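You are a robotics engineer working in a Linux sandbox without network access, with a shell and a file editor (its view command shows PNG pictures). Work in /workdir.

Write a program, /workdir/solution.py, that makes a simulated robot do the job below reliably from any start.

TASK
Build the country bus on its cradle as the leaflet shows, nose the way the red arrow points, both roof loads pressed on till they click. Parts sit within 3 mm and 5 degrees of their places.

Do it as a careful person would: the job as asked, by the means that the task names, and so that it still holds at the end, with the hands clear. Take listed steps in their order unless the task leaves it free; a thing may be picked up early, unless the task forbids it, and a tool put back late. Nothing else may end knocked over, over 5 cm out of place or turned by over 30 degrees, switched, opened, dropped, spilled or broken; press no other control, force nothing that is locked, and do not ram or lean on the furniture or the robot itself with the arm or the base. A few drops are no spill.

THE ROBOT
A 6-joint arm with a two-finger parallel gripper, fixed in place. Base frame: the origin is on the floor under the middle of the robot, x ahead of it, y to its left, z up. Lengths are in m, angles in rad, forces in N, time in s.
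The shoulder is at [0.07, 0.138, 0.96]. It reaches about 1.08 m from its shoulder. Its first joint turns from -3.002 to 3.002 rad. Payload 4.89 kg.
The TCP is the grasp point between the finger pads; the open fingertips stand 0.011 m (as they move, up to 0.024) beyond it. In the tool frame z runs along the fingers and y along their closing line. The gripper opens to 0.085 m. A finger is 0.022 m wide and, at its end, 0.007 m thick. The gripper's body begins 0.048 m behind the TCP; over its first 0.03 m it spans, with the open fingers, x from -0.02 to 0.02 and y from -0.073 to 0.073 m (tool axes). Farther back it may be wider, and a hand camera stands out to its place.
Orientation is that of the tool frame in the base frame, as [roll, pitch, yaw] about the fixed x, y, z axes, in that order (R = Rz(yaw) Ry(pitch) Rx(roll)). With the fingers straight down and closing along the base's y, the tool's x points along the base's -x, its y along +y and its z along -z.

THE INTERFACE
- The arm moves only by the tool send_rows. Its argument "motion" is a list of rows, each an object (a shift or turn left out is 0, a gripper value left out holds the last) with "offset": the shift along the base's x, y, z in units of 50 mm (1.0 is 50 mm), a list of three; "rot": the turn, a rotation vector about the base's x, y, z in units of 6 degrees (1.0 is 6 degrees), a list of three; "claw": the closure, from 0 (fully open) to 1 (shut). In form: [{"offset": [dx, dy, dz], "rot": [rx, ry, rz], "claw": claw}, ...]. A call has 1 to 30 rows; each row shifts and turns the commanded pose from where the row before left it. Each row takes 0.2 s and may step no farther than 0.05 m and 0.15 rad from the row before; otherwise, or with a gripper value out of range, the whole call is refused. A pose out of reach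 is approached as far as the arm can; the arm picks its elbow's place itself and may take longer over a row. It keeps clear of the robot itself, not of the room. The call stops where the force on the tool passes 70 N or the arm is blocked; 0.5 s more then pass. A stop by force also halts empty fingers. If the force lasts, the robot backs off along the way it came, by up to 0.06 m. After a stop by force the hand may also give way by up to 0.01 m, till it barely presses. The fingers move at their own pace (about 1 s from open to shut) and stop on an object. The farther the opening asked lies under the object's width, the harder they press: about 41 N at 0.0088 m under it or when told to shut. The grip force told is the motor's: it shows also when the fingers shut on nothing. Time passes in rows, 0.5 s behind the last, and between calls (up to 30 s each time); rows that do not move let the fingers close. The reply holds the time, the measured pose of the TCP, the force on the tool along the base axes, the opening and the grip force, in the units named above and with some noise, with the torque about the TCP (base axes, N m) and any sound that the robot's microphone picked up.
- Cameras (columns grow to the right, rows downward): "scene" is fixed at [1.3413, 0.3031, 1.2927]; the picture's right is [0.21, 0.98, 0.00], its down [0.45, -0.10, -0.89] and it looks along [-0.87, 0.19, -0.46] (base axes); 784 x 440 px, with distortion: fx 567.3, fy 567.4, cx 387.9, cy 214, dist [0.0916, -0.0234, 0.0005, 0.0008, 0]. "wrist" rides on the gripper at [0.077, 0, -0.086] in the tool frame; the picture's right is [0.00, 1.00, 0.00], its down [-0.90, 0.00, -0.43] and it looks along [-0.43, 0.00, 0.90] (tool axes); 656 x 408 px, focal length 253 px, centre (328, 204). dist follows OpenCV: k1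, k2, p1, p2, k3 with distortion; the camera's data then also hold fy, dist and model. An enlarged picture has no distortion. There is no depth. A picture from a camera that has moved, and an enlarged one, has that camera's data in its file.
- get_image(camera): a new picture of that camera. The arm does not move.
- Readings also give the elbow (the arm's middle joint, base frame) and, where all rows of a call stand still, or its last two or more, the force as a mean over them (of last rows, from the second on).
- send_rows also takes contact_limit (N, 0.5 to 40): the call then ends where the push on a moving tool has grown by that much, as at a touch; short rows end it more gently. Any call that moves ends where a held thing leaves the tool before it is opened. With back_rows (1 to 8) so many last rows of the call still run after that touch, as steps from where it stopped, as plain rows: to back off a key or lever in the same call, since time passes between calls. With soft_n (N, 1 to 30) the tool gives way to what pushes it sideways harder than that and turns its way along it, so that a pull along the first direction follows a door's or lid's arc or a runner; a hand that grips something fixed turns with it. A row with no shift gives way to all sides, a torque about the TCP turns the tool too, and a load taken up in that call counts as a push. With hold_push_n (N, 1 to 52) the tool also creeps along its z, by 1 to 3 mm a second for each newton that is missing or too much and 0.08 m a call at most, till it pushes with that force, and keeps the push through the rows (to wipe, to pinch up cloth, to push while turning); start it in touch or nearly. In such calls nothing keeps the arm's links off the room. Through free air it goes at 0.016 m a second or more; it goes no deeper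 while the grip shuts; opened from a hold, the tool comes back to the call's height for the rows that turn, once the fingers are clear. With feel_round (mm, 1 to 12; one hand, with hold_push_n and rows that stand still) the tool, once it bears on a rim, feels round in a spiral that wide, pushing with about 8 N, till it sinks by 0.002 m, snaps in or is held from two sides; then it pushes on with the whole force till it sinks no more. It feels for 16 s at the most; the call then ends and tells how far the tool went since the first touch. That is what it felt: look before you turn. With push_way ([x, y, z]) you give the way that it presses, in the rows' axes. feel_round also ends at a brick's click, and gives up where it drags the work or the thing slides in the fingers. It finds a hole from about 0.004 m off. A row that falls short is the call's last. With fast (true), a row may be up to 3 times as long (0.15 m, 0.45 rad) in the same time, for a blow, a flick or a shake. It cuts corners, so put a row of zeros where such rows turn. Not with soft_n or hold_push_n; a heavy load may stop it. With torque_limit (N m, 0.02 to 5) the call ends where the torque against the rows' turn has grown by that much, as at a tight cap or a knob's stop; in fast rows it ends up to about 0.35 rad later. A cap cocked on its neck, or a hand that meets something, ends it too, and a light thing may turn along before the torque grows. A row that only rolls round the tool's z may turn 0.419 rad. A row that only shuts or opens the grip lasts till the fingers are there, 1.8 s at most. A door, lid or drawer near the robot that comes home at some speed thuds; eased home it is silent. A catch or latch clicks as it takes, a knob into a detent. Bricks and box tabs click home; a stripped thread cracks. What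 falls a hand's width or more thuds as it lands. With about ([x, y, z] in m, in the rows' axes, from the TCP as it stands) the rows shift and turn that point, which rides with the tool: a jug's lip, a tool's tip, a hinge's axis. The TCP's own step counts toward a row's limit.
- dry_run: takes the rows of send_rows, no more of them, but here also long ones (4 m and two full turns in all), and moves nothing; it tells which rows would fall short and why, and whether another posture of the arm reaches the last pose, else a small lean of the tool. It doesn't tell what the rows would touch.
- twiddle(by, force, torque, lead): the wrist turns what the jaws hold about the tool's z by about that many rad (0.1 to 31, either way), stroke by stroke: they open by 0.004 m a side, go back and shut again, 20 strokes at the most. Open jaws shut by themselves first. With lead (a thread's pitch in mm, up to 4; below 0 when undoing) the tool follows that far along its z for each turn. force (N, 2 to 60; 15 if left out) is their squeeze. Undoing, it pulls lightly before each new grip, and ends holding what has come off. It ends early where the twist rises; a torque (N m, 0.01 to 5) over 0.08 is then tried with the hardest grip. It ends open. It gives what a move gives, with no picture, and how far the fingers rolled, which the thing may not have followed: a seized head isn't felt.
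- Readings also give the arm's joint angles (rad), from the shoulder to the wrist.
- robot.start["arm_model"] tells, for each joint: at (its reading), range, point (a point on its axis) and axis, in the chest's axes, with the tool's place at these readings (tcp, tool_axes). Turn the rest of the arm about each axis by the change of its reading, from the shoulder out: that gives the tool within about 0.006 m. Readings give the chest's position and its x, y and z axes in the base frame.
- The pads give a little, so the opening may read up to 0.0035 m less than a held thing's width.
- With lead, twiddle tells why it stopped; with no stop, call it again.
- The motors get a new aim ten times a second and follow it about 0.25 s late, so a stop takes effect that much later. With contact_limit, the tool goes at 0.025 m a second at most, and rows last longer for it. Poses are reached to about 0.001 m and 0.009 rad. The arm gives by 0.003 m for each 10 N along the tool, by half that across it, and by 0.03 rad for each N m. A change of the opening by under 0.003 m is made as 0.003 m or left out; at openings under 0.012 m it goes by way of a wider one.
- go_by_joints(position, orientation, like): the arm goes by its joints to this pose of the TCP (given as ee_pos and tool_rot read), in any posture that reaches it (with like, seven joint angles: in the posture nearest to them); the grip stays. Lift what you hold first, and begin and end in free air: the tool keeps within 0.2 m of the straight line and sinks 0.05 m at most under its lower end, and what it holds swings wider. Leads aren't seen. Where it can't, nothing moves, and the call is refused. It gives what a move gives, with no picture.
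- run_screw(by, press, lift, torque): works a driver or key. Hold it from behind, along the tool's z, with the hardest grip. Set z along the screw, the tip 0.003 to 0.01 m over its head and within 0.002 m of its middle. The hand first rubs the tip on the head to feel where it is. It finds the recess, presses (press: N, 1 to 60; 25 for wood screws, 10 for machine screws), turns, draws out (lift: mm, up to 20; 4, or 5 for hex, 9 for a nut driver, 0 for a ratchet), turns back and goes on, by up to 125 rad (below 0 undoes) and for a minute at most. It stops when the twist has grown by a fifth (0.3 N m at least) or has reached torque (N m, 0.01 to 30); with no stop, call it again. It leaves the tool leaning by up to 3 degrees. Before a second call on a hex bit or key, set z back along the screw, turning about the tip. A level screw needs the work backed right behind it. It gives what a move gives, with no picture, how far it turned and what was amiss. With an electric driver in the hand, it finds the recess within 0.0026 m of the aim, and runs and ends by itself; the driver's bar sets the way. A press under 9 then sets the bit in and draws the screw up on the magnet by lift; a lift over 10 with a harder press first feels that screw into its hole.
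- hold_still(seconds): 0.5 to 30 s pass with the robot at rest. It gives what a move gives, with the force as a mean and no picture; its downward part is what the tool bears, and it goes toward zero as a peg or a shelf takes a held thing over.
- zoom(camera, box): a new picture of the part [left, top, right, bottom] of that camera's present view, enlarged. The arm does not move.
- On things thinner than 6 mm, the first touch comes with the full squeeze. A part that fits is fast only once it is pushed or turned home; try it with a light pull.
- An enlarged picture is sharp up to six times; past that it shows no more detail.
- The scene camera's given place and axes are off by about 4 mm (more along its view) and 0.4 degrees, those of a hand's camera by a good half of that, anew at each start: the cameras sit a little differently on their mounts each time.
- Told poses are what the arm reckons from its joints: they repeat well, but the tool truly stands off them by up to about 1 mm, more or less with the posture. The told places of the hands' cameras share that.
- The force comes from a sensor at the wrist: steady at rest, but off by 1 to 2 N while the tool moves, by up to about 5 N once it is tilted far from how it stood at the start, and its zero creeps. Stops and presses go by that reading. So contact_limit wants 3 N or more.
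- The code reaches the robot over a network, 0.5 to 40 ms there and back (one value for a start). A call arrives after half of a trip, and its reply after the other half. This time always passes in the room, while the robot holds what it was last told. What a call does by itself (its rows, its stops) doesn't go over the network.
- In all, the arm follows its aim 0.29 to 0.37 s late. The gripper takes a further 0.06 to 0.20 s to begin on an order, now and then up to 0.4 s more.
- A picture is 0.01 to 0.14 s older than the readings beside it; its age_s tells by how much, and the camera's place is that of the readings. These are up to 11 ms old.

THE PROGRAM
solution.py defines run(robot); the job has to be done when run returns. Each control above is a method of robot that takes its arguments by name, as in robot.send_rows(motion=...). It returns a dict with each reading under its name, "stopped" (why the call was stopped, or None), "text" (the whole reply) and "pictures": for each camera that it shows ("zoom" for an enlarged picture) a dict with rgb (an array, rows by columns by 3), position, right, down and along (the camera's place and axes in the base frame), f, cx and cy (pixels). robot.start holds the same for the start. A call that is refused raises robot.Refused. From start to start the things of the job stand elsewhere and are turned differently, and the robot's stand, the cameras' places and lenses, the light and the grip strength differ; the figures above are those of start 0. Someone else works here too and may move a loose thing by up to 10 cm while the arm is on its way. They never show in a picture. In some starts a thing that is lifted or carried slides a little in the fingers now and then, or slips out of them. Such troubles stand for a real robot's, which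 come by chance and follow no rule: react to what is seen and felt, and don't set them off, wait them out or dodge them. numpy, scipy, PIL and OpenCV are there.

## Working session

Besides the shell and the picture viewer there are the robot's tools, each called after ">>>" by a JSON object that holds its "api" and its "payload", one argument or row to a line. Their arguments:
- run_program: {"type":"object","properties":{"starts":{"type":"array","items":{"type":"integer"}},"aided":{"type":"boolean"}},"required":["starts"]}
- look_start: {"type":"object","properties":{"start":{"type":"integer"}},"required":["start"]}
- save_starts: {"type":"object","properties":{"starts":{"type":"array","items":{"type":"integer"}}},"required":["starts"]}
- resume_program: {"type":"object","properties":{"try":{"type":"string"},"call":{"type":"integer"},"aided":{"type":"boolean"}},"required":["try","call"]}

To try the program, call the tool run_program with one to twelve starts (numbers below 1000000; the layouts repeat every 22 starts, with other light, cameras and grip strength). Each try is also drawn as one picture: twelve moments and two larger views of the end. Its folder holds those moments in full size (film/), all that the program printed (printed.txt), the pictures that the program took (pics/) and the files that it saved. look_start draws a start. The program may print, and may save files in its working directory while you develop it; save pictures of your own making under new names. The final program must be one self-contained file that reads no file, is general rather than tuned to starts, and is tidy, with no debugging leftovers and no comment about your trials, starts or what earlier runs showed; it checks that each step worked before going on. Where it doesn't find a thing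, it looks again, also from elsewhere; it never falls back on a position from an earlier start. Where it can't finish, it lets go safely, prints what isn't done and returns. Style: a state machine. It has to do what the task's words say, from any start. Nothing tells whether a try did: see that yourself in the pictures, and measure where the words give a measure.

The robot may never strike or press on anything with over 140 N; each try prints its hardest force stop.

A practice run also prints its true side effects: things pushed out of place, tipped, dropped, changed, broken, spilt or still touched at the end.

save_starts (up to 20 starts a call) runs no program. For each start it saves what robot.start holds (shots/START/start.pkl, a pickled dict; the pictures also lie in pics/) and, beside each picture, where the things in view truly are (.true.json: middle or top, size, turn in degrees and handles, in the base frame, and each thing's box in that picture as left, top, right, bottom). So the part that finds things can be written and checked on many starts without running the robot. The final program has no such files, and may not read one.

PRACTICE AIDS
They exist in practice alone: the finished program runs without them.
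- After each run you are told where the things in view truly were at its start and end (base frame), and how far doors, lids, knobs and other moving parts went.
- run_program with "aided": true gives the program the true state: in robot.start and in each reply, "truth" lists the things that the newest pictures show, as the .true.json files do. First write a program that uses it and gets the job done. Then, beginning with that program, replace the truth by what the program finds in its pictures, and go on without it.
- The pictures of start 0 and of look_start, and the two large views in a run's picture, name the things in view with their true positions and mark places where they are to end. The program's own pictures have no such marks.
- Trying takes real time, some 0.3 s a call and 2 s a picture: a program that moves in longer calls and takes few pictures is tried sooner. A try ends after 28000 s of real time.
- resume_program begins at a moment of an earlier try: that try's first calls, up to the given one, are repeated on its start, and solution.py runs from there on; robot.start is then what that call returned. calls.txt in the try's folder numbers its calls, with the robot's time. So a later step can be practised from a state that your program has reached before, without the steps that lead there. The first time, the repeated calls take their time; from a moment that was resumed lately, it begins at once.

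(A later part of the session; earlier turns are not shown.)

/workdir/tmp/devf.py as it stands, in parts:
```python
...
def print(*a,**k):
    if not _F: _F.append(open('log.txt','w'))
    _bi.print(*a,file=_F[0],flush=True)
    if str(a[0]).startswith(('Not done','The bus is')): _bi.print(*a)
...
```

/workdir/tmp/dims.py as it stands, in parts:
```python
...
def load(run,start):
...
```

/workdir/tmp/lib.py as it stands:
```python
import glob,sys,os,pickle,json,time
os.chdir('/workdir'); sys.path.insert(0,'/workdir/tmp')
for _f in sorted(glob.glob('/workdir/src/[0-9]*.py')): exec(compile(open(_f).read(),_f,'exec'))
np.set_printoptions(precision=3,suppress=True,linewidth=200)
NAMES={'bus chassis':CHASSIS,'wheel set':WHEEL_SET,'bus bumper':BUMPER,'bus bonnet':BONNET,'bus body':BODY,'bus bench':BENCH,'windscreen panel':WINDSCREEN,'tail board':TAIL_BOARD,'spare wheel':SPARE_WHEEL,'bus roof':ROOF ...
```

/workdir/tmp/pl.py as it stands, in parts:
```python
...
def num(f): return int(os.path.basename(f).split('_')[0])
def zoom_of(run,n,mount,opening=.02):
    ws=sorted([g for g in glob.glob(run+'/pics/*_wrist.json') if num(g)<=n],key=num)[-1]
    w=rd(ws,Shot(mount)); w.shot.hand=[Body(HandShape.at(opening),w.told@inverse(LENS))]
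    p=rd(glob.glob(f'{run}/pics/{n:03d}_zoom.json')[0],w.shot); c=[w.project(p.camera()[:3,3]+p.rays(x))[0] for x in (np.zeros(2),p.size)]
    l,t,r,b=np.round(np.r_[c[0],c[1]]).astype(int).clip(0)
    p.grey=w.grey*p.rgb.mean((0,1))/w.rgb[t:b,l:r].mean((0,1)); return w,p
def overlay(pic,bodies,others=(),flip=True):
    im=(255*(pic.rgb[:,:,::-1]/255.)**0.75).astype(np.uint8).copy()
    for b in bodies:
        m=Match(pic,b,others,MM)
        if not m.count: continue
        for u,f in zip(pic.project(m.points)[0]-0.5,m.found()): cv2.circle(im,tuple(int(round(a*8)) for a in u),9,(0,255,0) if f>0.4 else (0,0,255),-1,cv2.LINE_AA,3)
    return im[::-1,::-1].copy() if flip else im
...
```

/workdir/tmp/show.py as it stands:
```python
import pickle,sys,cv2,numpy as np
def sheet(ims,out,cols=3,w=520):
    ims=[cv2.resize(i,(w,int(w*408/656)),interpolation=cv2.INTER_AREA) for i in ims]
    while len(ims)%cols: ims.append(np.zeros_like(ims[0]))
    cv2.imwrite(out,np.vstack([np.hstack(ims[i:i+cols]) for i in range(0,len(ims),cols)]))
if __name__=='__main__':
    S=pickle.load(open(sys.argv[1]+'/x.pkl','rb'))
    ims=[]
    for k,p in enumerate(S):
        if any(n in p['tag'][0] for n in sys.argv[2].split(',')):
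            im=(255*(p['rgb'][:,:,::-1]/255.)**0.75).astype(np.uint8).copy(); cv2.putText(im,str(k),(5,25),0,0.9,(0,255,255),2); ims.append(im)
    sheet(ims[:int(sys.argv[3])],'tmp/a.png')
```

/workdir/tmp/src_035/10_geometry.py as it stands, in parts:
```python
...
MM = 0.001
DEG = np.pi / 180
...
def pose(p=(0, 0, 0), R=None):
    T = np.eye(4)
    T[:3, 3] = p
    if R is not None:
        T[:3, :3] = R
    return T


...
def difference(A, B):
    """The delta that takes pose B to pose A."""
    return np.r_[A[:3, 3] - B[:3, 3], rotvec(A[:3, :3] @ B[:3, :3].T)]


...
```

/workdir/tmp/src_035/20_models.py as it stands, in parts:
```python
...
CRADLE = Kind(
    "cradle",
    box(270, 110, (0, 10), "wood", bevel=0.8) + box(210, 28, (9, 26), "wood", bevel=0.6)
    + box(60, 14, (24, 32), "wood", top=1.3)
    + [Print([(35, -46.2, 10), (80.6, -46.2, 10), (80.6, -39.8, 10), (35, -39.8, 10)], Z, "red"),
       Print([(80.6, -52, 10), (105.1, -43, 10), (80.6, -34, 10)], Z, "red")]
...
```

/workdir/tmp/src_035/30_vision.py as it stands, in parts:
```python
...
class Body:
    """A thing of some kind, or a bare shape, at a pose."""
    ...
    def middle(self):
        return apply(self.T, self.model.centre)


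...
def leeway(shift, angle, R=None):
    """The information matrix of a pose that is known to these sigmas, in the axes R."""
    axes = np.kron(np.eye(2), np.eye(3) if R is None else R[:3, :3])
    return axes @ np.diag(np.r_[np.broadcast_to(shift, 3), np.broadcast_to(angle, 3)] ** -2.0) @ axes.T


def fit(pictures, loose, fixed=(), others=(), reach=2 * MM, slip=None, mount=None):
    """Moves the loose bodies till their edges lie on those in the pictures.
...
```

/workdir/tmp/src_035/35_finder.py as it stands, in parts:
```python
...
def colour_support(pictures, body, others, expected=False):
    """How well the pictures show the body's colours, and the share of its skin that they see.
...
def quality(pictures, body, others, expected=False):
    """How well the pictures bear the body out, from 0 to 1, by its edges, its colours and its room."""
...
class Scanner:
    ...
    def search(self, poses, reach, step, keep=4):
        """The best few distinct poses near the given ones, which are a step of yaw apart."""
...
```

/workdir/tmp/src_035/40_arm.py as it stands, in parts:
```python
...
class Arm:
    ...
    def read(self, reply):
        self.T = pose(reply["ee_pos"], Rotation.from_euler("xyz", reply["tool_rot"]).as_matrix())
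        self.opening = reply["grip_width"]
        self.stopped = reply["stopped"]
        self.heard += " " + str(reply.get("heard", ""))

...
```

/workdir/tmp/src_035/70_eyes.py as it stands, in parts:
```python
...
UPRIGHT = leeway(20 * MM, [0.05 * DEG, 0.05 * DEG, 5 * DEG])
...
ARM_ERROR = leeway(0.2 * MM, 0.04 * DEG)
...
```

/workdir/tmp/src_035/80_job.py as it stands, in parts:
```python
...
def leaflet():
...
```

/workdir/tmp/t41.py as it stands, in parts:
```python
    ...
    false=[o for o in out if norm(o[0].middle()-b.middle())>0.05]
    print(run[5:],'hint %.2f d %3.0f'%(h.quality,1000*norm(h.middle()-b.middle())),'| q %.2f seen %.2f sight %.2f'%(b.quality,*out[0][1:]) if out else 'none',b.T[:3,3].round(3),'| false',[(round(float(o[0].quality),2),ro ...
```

View /workdir/tmp/a.png

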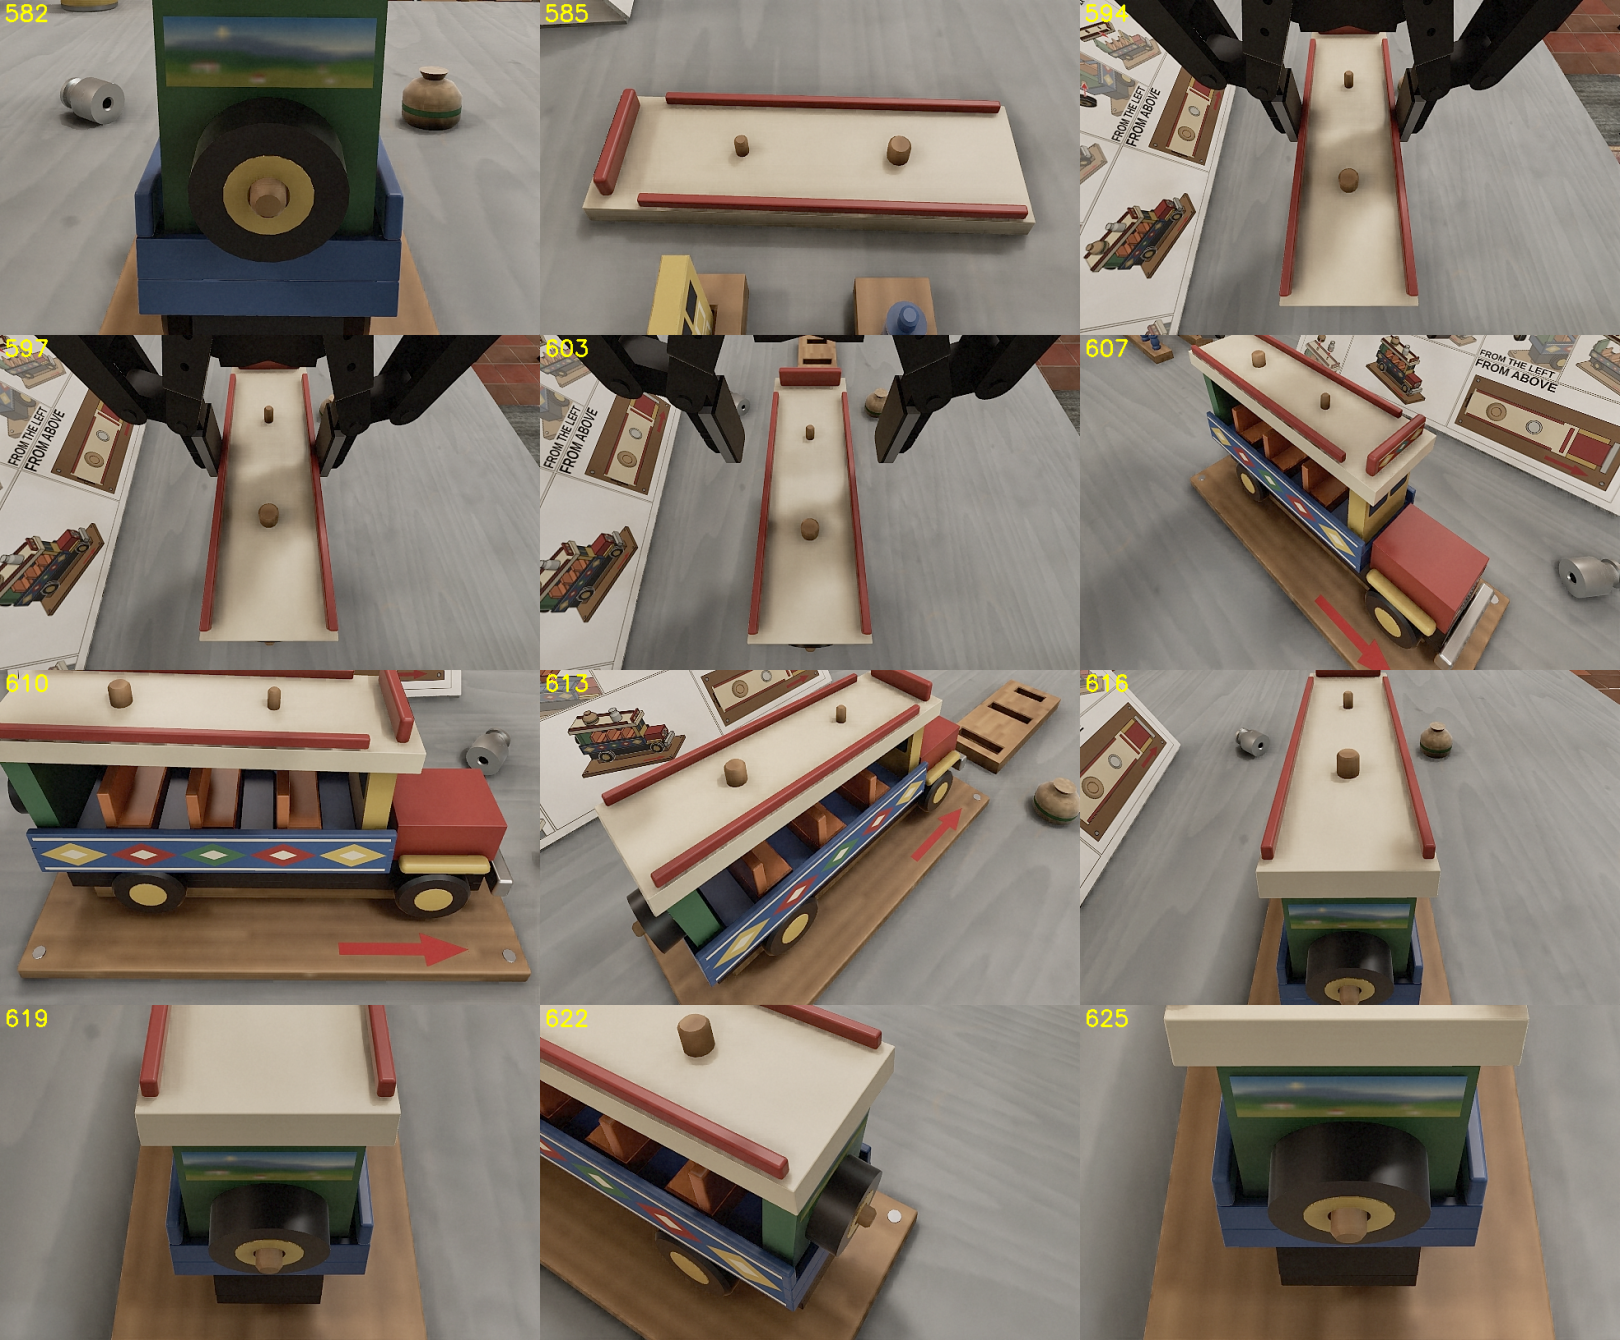

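```bash
cd /workdir && cat > tmp/t50.py <<'EOF'
exec(open('/workdir/tmp/pl.py').read())
run='runs/035_start211'; mount=np.eye(4)
cr=Body(CRADLE,pose([.33,.675,.74]))
# the second calibration: four close looks at the cradle
fs=sorted([f for f in glob.glob(run+'/pics/*_wrist.json')],key=num)
for f in fs[:45]:
    j=json.load(open(f)); print(num(f),np.round(np.array(j['position'])*1e3).astype(int),end='; ')
EOF
OMP_NUM_THREADS=1 python3 tmp/t50.py
```

```text
0 [-143  498 1106]; 6 [ 298  578 1296]; 12 [ 102  679 1148]; 15 [ 330  451 1149]; 19 [ 486  678 1181]; 22 [ 398  718 1202]; 26 [ 688  516 1164]; 28 [ 678  478 1163]; 63 [ 360  516 1164]; 65 [ 325  496 1164]; 94 [  30  517 1164]; 96 [  -6  498 1164]; 115 [  31  742 1158]; 118 [  -4  722 1158]; 134 [ 361  813 1163]; 136 [ 396  833 1163]; 151 [ 644  733 1262]; 153 [ 604  734 1261]; 162 [  18  626 1193]; 165 [212 675 963]; 169 [331 572 972]; 172 [434 675 971]; 176 [331 794 963]; 179 [328 704 987]; 184 [402 568 897]; 191 [406 674 915]; 194 [406 675 895]; 200 [406 676 922]; 203 [173 585 930]; 208 [ 37 649 900]; 216 [338 673 938]; 219 [337 676 915]; 225 [337 676 916]; 228 [155 474 929]; 231 [133 477 900]; 238 [491 674 936]; 242 [491 675 915]; 247 [491 675 913]; 251 [346 469 915]; 254 [168 435 870]; 261 [556 675 928]; 264 [550 673 887]; 267 [550 674 887]; 272 [528 673 917]; 276 [189 805 927]; 
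```

```bash
cd /workdir && cat > tmp/t50.py <<'EOF'
exec(open('/workdir/tmp/pl.py').read())
def calib(run,ns,T):
    mount=np.eye(4); cr=Body(CRADLE,T); ps=[zoom_of(run,n+1,mount,.085)[1] for n in ns]
    for reach in (8*MM,2*MM): fit(ps,{cr:UPRIGHT},reach=reach,slip=leeway(.3*MM,.03*DEG),mount=leeway(4*MM,.3*DEG))
    return mount,cr
def built(cr,n):
    steps=leaflet()
    def seat(s):
        b=next((o for o in steps if o.kind is s.support),None)
        return (seat(b) if b else cr.T)@pose(np.array(s.at)*MM)
    return [Body(s.kind,seat(s)) for s in steps[:n]]
def report(ps,cr,B,give=leeway(1.5*MM,2*DEG),reaches=(1.5*MM,)):
    C=[Body(b.kind,b.T) for b in B]
    for r in reaches: fit(ps,dict.fromkeys(C,give),[cr],[],r,ARM_ERROR)
    for b,c in zip(B,C):
        d=difference(c.T,b.T); seen=colour_support(ps,c,C+[cr])[1]
        if seen>.03: print(f'  {b.kind.name:12s}',np.r_[(c.middle()-b.middle())@cr.T[:3,:3]/MM,d[3:]@cr.T[:3,:3]/DEG].round(1),'q %.2f seen %.2f'%(quality(ps,c,C+[cr],True),seen))
    print('  slips',[(p.shot.slip[:3]/MM).round(1).tolist() for p in ps])
    return C
if __name__=='__main__' and len(sys.argv)==1:
    run='runs/035_start211'; mount,cr=calib(run,(165,169,172,176),pose([.33,.675,.74])); print(cr.T[:3,3],mount[:3,3])
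    B=built(cr,13); ims=[]
    print('after spare'); w,p=zoom_of(run,582,mount,.05); C=report([w,p],cr,B[:12],reaches=(3*MM,1.5*MM)); ims.append(overlay(p,C,C))
    print('verify roof'); w,p=zoom_of(run,603,mount,.07); C=report([w,p],cr,B,reaches=(3*MM,1.5*MM)); ims.append(overlay(p,C+[cr],C))
    print('review'); ps=[zoom_of(run,n,mount,.07)[1] for n in (607,610,613,616)]; C=report(ps,cr,B,reaches=(4*MM,1.5*MM)); ims+=[overlay(p,C+[cr],C) for p in ps]
    sheet(ims,'/workdir/tmp/a.png',2,780)
EOF
OMP_NUM_THREADS=1 python3 tmp/t50.py
```

```text
[0.331 0.675 0.74 ] [-0.001 -0.001 -0.006]
after spare
  body         [ 1.2  0.2 -0.9  0.   0.9 -0. ] q 0.71 seen 0.06
  tail board   [-2.8  0.4 -0.5 -0.  -5.3 -0.2] q 0.57 seen 0.24
  windscreen   [-1.  -0.4  0.4  0.1 -1.5  0. ] q 0.82 seen 0.07
  spare wheel  [-1.4  0.3 -1.9  0.  -5.6 -0.3] q 0.77 seen 0.51
  slips [[0.3, -0.1, -0.2], [0.3, -0.1, -0.2]]
verify roof
  roof         [0.4 0.4 2.8 0.2 2.6 0.1] q 0.75 seen 0.60
  slips [[0.0, -0.0, -0.0], [0.0, -0.0, -0.0]]
review
  chassis      [ 0.7 -0.3 -0.2  0.5  0.6  0.1] q 0.73 seen 0.06
  wheel set    [ 0.4  0.6 -0.3 -0.4  0.  -0.5] q 0.49 seen 0.16
  wheel set    [ 0.  -1.2 -0.2 -0.3  0.1 -0.6] q 0.52 seen 0.19
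  bumper       [ 1.6 -0.8 -1.  -1.3  0.3 -0.6] q 0.51 seen 0.23
  bonnet       [ 0.5 -0.7 -0.   0.2  0.2  0.3] q 0.74 seen 0.55
  body         [0.9 0.1 0.3 0.3 0.1 0.3] q 0.47 seen 0.25
  bench        [ 1.  -0.1 -0.4 -1.4  0.1  1.2] q 0.44 seen 0.33
  bench        [ 0.4 -0.7 -0.4 -1.1  0.4  0.6] q 0.41 seen 0.28
  bench        [ 0.9 -0.8 -0.9 -1.9 -0.1  0.8] q 0.45 seen 0.26
  tail board   [-2.5 -0.1  2.7  0.  -5.8  0.7] q 0.53 seen 0.24
  windscreen   [ 0.6  0.1 -0.3  0.2 -0.   0.2] q 0.64 seen 0.17
  spare wheel  [-1.4 -0.1 -2.   0.1 -5.5  0.3] q 0.77 seen 0.28
  roof         [ 0.3  0.6  2.5 -0.3  2.   0.2] q 0.81 seen 0.92
  slips [[0.3, -0.2, -0.0], [0.1, -0.2, -0.1], [0.2, -0.2, -0.3], [0.1, -0.0, -0.3]]
```

View /workdir/tmp/a.png

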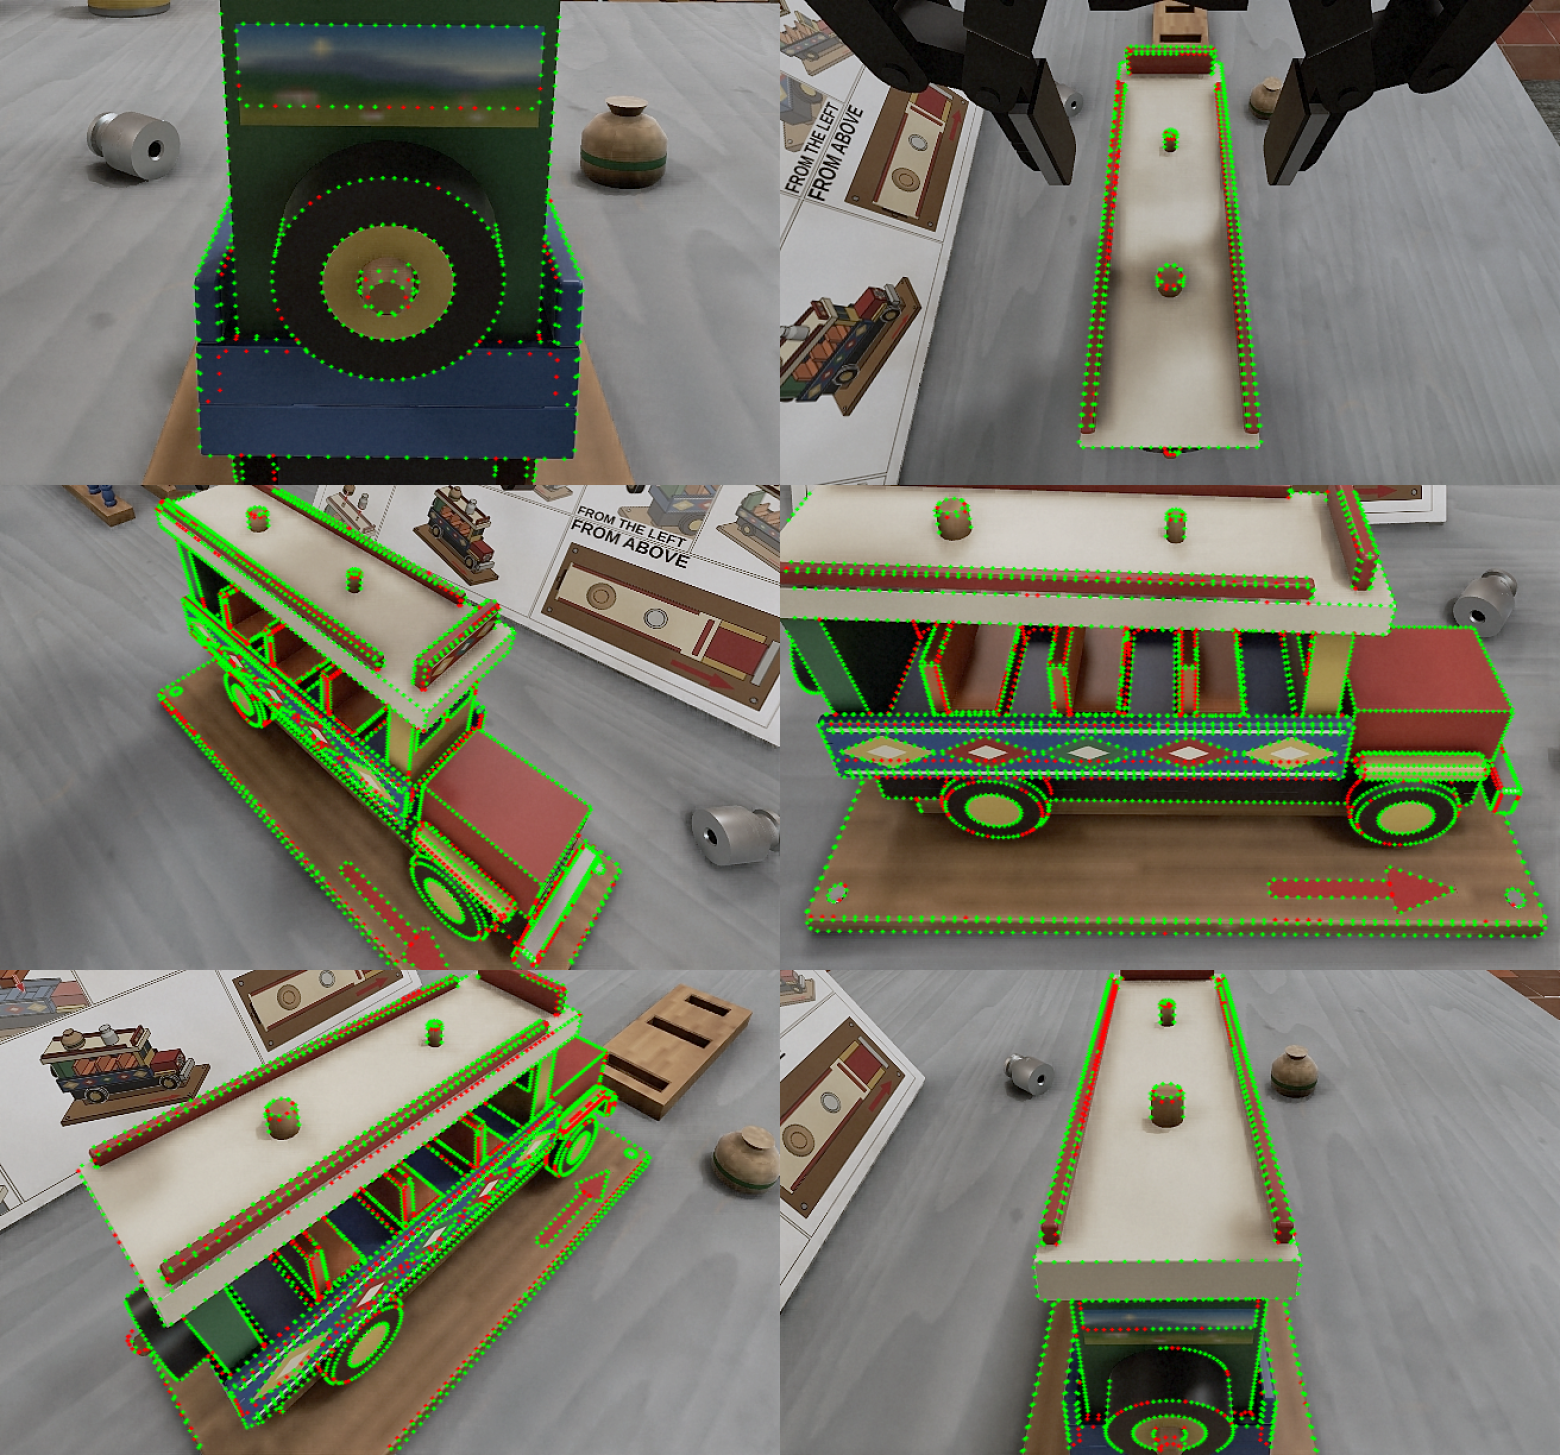

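```bash
cd /workdir && grep -n "^TAIL_BOARD" -A10 src/20_models.py; grep -n "^BODY" -A14 src/20_models.py; grep -n "^SPARE" -A6 src/20_models.py; grep -n "^ROOF" -A10 src/20_models.py; python3 - <<'EOF'
import glob,re,numpy as np
for k in ('tail board','spare wheel','roof'):
    R=[]
    for f in sorted(glob.glob('/workdir/runs/0[23]*_start*/log.txt')):
        for l in open(f):
            m=re.search(r'verify '+k+r' -> (\w+) cpu \S+ \[(.*?)\] q',l)
            if m: R.append((np.array(m.group(2).split(),float),m.group(1),f.split('/')[3]))
    A=np.array([r[0] for r in R]); print(k,len(A),'median',np.median(A,0).round(2),'\n  p2',np.percentile(A,2,0).round(1),'p98',np.percentile(A,98,0).round(1))
    for r in R:
        if abs(r[0][4])>2.2 or r[1] not in('accept','nudge'): print('    ',r[2],r[1],r[0])
EOF
python3 - <<'EOF'
import glob,os,json
run='/workdir/runs/035_start211'
calls=[l.split() for l in open(run+'/calls.txt')]
imgs=[(int(c[0]),float(c[1]),c[3]) for c in calls if c[3] in('get_image','zoom')]
fs=sorted([f for f in glob.glob(run+'/pics/*.png') if not os.path.basename(f).startswith('000')],key=lambda f:int(os.path.basename(f).split('_')[0]))
print('; '.join(f"{n}/{t:.0f}s/{os.path.basename(f).split('_')[0]}@{[round(x*1000) for x in json.load(open(f[:-3]+'json'))['position']]}" for (n,t,k),f in zip(imgs,fs) if 440<t<650 and 'wrist' in f))
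EOF
```

```text
160:TAIL_BOARD = Kind(
161-    "tail board",
162-    box(12, 46, (0, 68), "green", top=1.3, foot=0.8) + patch(-6, (-21, 21), (48.3, 60.3), -X, "any")
163-    + [Lathe([(5, 3.5), (22, 3.5), (23, 2.5)], "wood", -X, (0, 0, 28.1))],
164-    "green", sites=PANEL_SITES)
165-
166-SPARE_WHEEL = Kind(
167-    "spare wheel",
168-    [Lathe([(-6, 15.9), (6, 15.9)], "black", X), Lathe([(-6.2, 9.1), (6.2, 9.1)], "yellow", X),
169-     Lathe([(-6.3, 4.1), (6.3, 4.1)], "any", X)],
170-    "black", round_twins(X, Z), step=1.5,
129:BODY = Kind(
130-    "body",
131-    box(178, 58, (0, 9.4), "blue")
132-    + pair(lambda s: [piece for a, b in ((11.5, 30.5), (53.5, 72.6), (85.4, 89))
133-                      for piece in box((a * s, b * s), 52, (9.4, 19.2), "blue", top=1.3)])
134-    + pair(lambda s: box(175, (23.6 * s, 27 * s), (9.4, 19.2), "blue", top=1.3)
135-           + box(178, (25.1 * s, 29 * s), (9.4, 30), "blue", bevel=0.5)
136-           + [mark for z in (2, 25.2) for mark in patch((-86, 86), 29 * s, (z, z + 2), s * Y, "any")]
137-           + [Print([(34.4 * k + x, 29 * s, 14.5 + z) for x, z in ((-17, 0), (0, -8.9), (17, 0), (0, 8.9))], s * Y, "any")
138-              for k in range(-2, 3)]),
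139-    "blue", turns(Z, 2), step=3,
140-    sites=[Site((x, 0, 19), Y, 58, x / 30) for x in (0, 15, 30, 45, 75)] + [Site((x, 0, 8), Y, 58, 1.5 + x / 30) for x in (0, 75)]
141-    + [Site((x, y, 17), X, width, cost) for x, width, cost in ((0, 61, 1.2), (71.25, 35.5, 2.0)) for y in (-5, 5)]
142-    + [Site((0, 27, 15), Z, 30, 2.0)])
143-
166:SPARE_WHEEL = Kind(
167-    "spare wheel",
168-    [Lathe([(-6, 15.9), (6, 15.9)], "black", X), Lathe([(-6.2, 9.1), (6.2, 9.1)], "yellow", X),
169-     Lathe([(-6.3, 4.1), (6.3, 4.1)], "any", X)],
170-    "black", round_twins(X, Z), step=1.5,
171-    sites=[Site((0, 0, 0), Y, 31.8, 0, True), Site((0, 0, 0), X, 12.4, 0.5)])
172-
173:ROOF = Kind(
174-    "roof",
175-    box(188, 58, (0, 11.5), "cream") + box((82.3, 88), 47, (10.5, 25.5), "red", bevel=0.8)
176-    + pair(lambda s: box((-90, 70), (24 * s, 28 * s), (10.5, 17.4), "red", bevel=0.6))
177-    + [Lathe([(10.5, r), (20.4, r), (21.4, r - 0.9)], "wood", at=(x, 0, 0)) for x, r in ((-40, 4.9), (30, 2.9))],
178-    "cream", step=3,
179-    sites=[Site((x, 0, 7), Y, 58, abs(x) / 30) for x in (-75, -45, -30, -15, 0, 15, 30, 45, 75)]
180-    + [Site((0, y, 8.7), Z, 17.4, 2.0) for y in (-26, 26)])
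181-
182-SACK = Kind(
183-    "sack",
tail board 62 median [ 0.25  0.12 -0.4  -0.04 -0.1  -0.02] 
  p2 [-0.6 -0.8 -0.7 -0.2 -0.4 -0.4] p98 [0.7 0.7 0.1 0.1 0.3 0.4]
spare wheel 67 median [ 0.31  0.03 -0.36  0.   -0.05 -0.04] 
  p2 [-1.7 -0.6 -1.   0.  -0.4 -0.4] p98 [1.5 0.9 1.5 0.  0.2 0.3]
     020_start131 find [-1.41  1.24 -0.11 -0.    0.1   0.21]
     020_start131 find [ 1.14 -0.61  0.48  0.    0.18 -0.07]
     020_start131 find [ 1.28 -0.23  1.44  0.    0.14  0.1 ]
     020_start131 find [ 1.8  -0.26  1.51  0.    0.17  0.11]
     020_start131 find [1.55 0.35 1.46 0.   0.16 0.05]
roof 62 median [ 0.21  0.   -0.2   0.12 -0.2  -0.02] 
  p2 [-0.4 -0.4 -0.8 -0.3 -0.6 -0.3] p98 [0.9 0.7 0.3 0.5 0.4 0.3]
355/442s/392@[380, 517, 884]; 361/451s/398@[435, 501, 936]; 364/457s/402@[383, 430, 905]; 370/466s/408@[291, 599, 977]; 373/469s/411@[292, 602, 961]; 378/476s/416@[291, 602, 970]; 381/481s/419@[504, 565, 936]; 384/487s/423@[457, 540, 907]; 390/499s/429@[333, 600, 982]; 393/502s/432@[333, 600, 962]; 398/509s/437@[333, 600, 971]; 401/513s/441@[608, 679, 951]; 404/517s/444@[532, 708, 910]; 410/530s/450@[221, 570, 971]; 413/532s/453@[219, 573, 962]; 418/540s/458@[220, 572, 975]; 421/544s/462@[519, 568, 949]; 424/549s/465@[621, 668, 949]; 427/554s/468@[600, 665, 938]; 433/563s/474@[454, 674, 998]; 436/566s/477@[454, 674, 982]; 441/573s/483@[453, 674, 999]; 444/576s/486@[547, 820, 920]; 447/585s/489@[564, 744, 859]; 453/596s/495@[454, 466, 888]; 456/599s/498@[454, 467, 873]; 462/606s/505@[488, 499, 913]; 465/613s/508@[385, 474, 912]; 473/625s/516@[400, 500, 1040]; 479/628s/522@[411, 441, 906]; 482/638s/526@[408, 529, 912]; 490/650s/534@[409, 529, 1040]
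```

```bash
cd /workdir && ls && wc -l src/*.py && cat tmp/t50.py
```

```text
__pycache__
build.sh
dev.py
pics
runs
shots
solution.py
src
start0
tmp
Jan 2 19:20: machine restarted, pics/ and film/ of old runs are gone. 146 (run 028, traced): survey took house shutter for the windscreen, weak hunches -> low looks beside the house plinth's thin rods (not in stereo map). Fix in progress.
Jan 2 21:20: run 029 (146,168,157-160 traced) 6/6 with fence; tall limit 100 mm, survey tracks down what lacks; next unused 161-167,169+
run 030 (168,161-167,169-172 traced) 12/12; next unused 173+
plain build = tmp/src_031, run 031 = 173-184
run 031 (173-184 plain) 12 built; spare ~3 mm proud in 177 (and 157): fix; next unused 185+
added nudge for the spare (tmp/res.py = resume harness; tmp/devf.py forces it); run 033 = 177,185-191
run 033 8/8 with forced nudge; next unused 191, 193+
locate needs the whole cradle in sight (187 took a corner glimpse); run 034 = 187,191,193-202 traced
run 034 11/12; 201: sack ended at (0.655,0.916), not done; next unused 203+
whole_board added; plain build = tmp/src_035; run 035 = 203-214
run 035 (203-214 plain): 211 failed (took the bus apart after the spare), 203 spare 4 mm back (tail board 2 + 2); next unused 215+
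   321 src/10_geometry.py
   193 src/20_models.py
    39 src/25_hand.py
   290 src/30_vision.py
   275 src/35_finder.py
    28 src/37_stereo.py
   166 src/40_arm.py
   344 src/50_planner.py
   166 src/60_world.py
   307 src/70_eyes.py
   494 src/80_job.py
  2623 total
exec(open('/workdir/tmp/pl.py').read())
def calib(run,ns,T):
    mount=np.eye(4); cr=Body(CRADLE,T); ps=[zoom_of(run,n+1,mount,.085)[1] for n in ns]
    for reach in (8*MM,2*MM): fit(ps,{cr:UPRIGHT},reach=reach,slip=leeway(.3*MM,.03*DEG),mount=leeway(4*MM,.3*DEG))
    return mount,cr
def built(cr,n):
    steps=leaflet()
    def seat(s):
        b=next((o for o in steps if o.kind is s.support),None)
        return (seat(b) if b else cr.T)@pose(np.array(s.at)*MM)
    return [Body(s.kind,seat(s)) for s in steps[:n]]
def report(ps,cr,B,give=leeway(1.5*MM,2*DEG),reaches=(1.5*MM,)):
    C=[Body(b.kind,b.T) for b in B]
    for r in reaches: fit(ps,dict.fromkeys(C,give),[cr],[],r,ARM_ERROR)
    for b,c in zip(B,C):
        d=difference(c.T,b.T); seen=colour_support(ps,c,C+[cr])[1]
        if seen>.03: print(f'  {b.kind.name:12s}',np.r_[(c.middle()-b.middle())@cr.T[:3,:3]/MM,d[3:]@cr.T[:3,:3]/DEG].round(1),'q %.2f seen %.2f'%(quality(ps,c,C+[cr],True),seen))
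    print('  slips',[(p.shot.slip[:3]/MM).round(1).tolist() for p in ps])
    return C
if __name__=='__main__' and len(sys.argv)==1:
    run='runs/035_start211'; mount,cr=calib(run,(165,169,172,176),pose([.33,.675,.74])); print(cr.T[:3,3],mount[:3,3])
    B=built(cr,13); ims=[]
    print('after spare'); w,p=zoom_of(run,582,mount,.05); C=report([w,p],cr,B[:12],reaches=(3*MM,1.5*MM)); ims.append(overlay(p,C,C))
    print('verify roof'); w,p=zoom_of(run,603,mount,.07); C=report([w,p],cr,B,reaches=(3*MM,1.5*MM)); ims.append(overlay(p,C+[cr],C))
    print('review'); ps=[zoom_of(run,n,mount,.07)[1] for n in (607,610,613,616)]; C=report(ps,cr,B,reaches=(4*MM,1.5*MM)); ims+=[overlay(p,C+[cr],C) for p in ps]
    sheet(ims,'/workdir/tmp/a.png',2,780)
```

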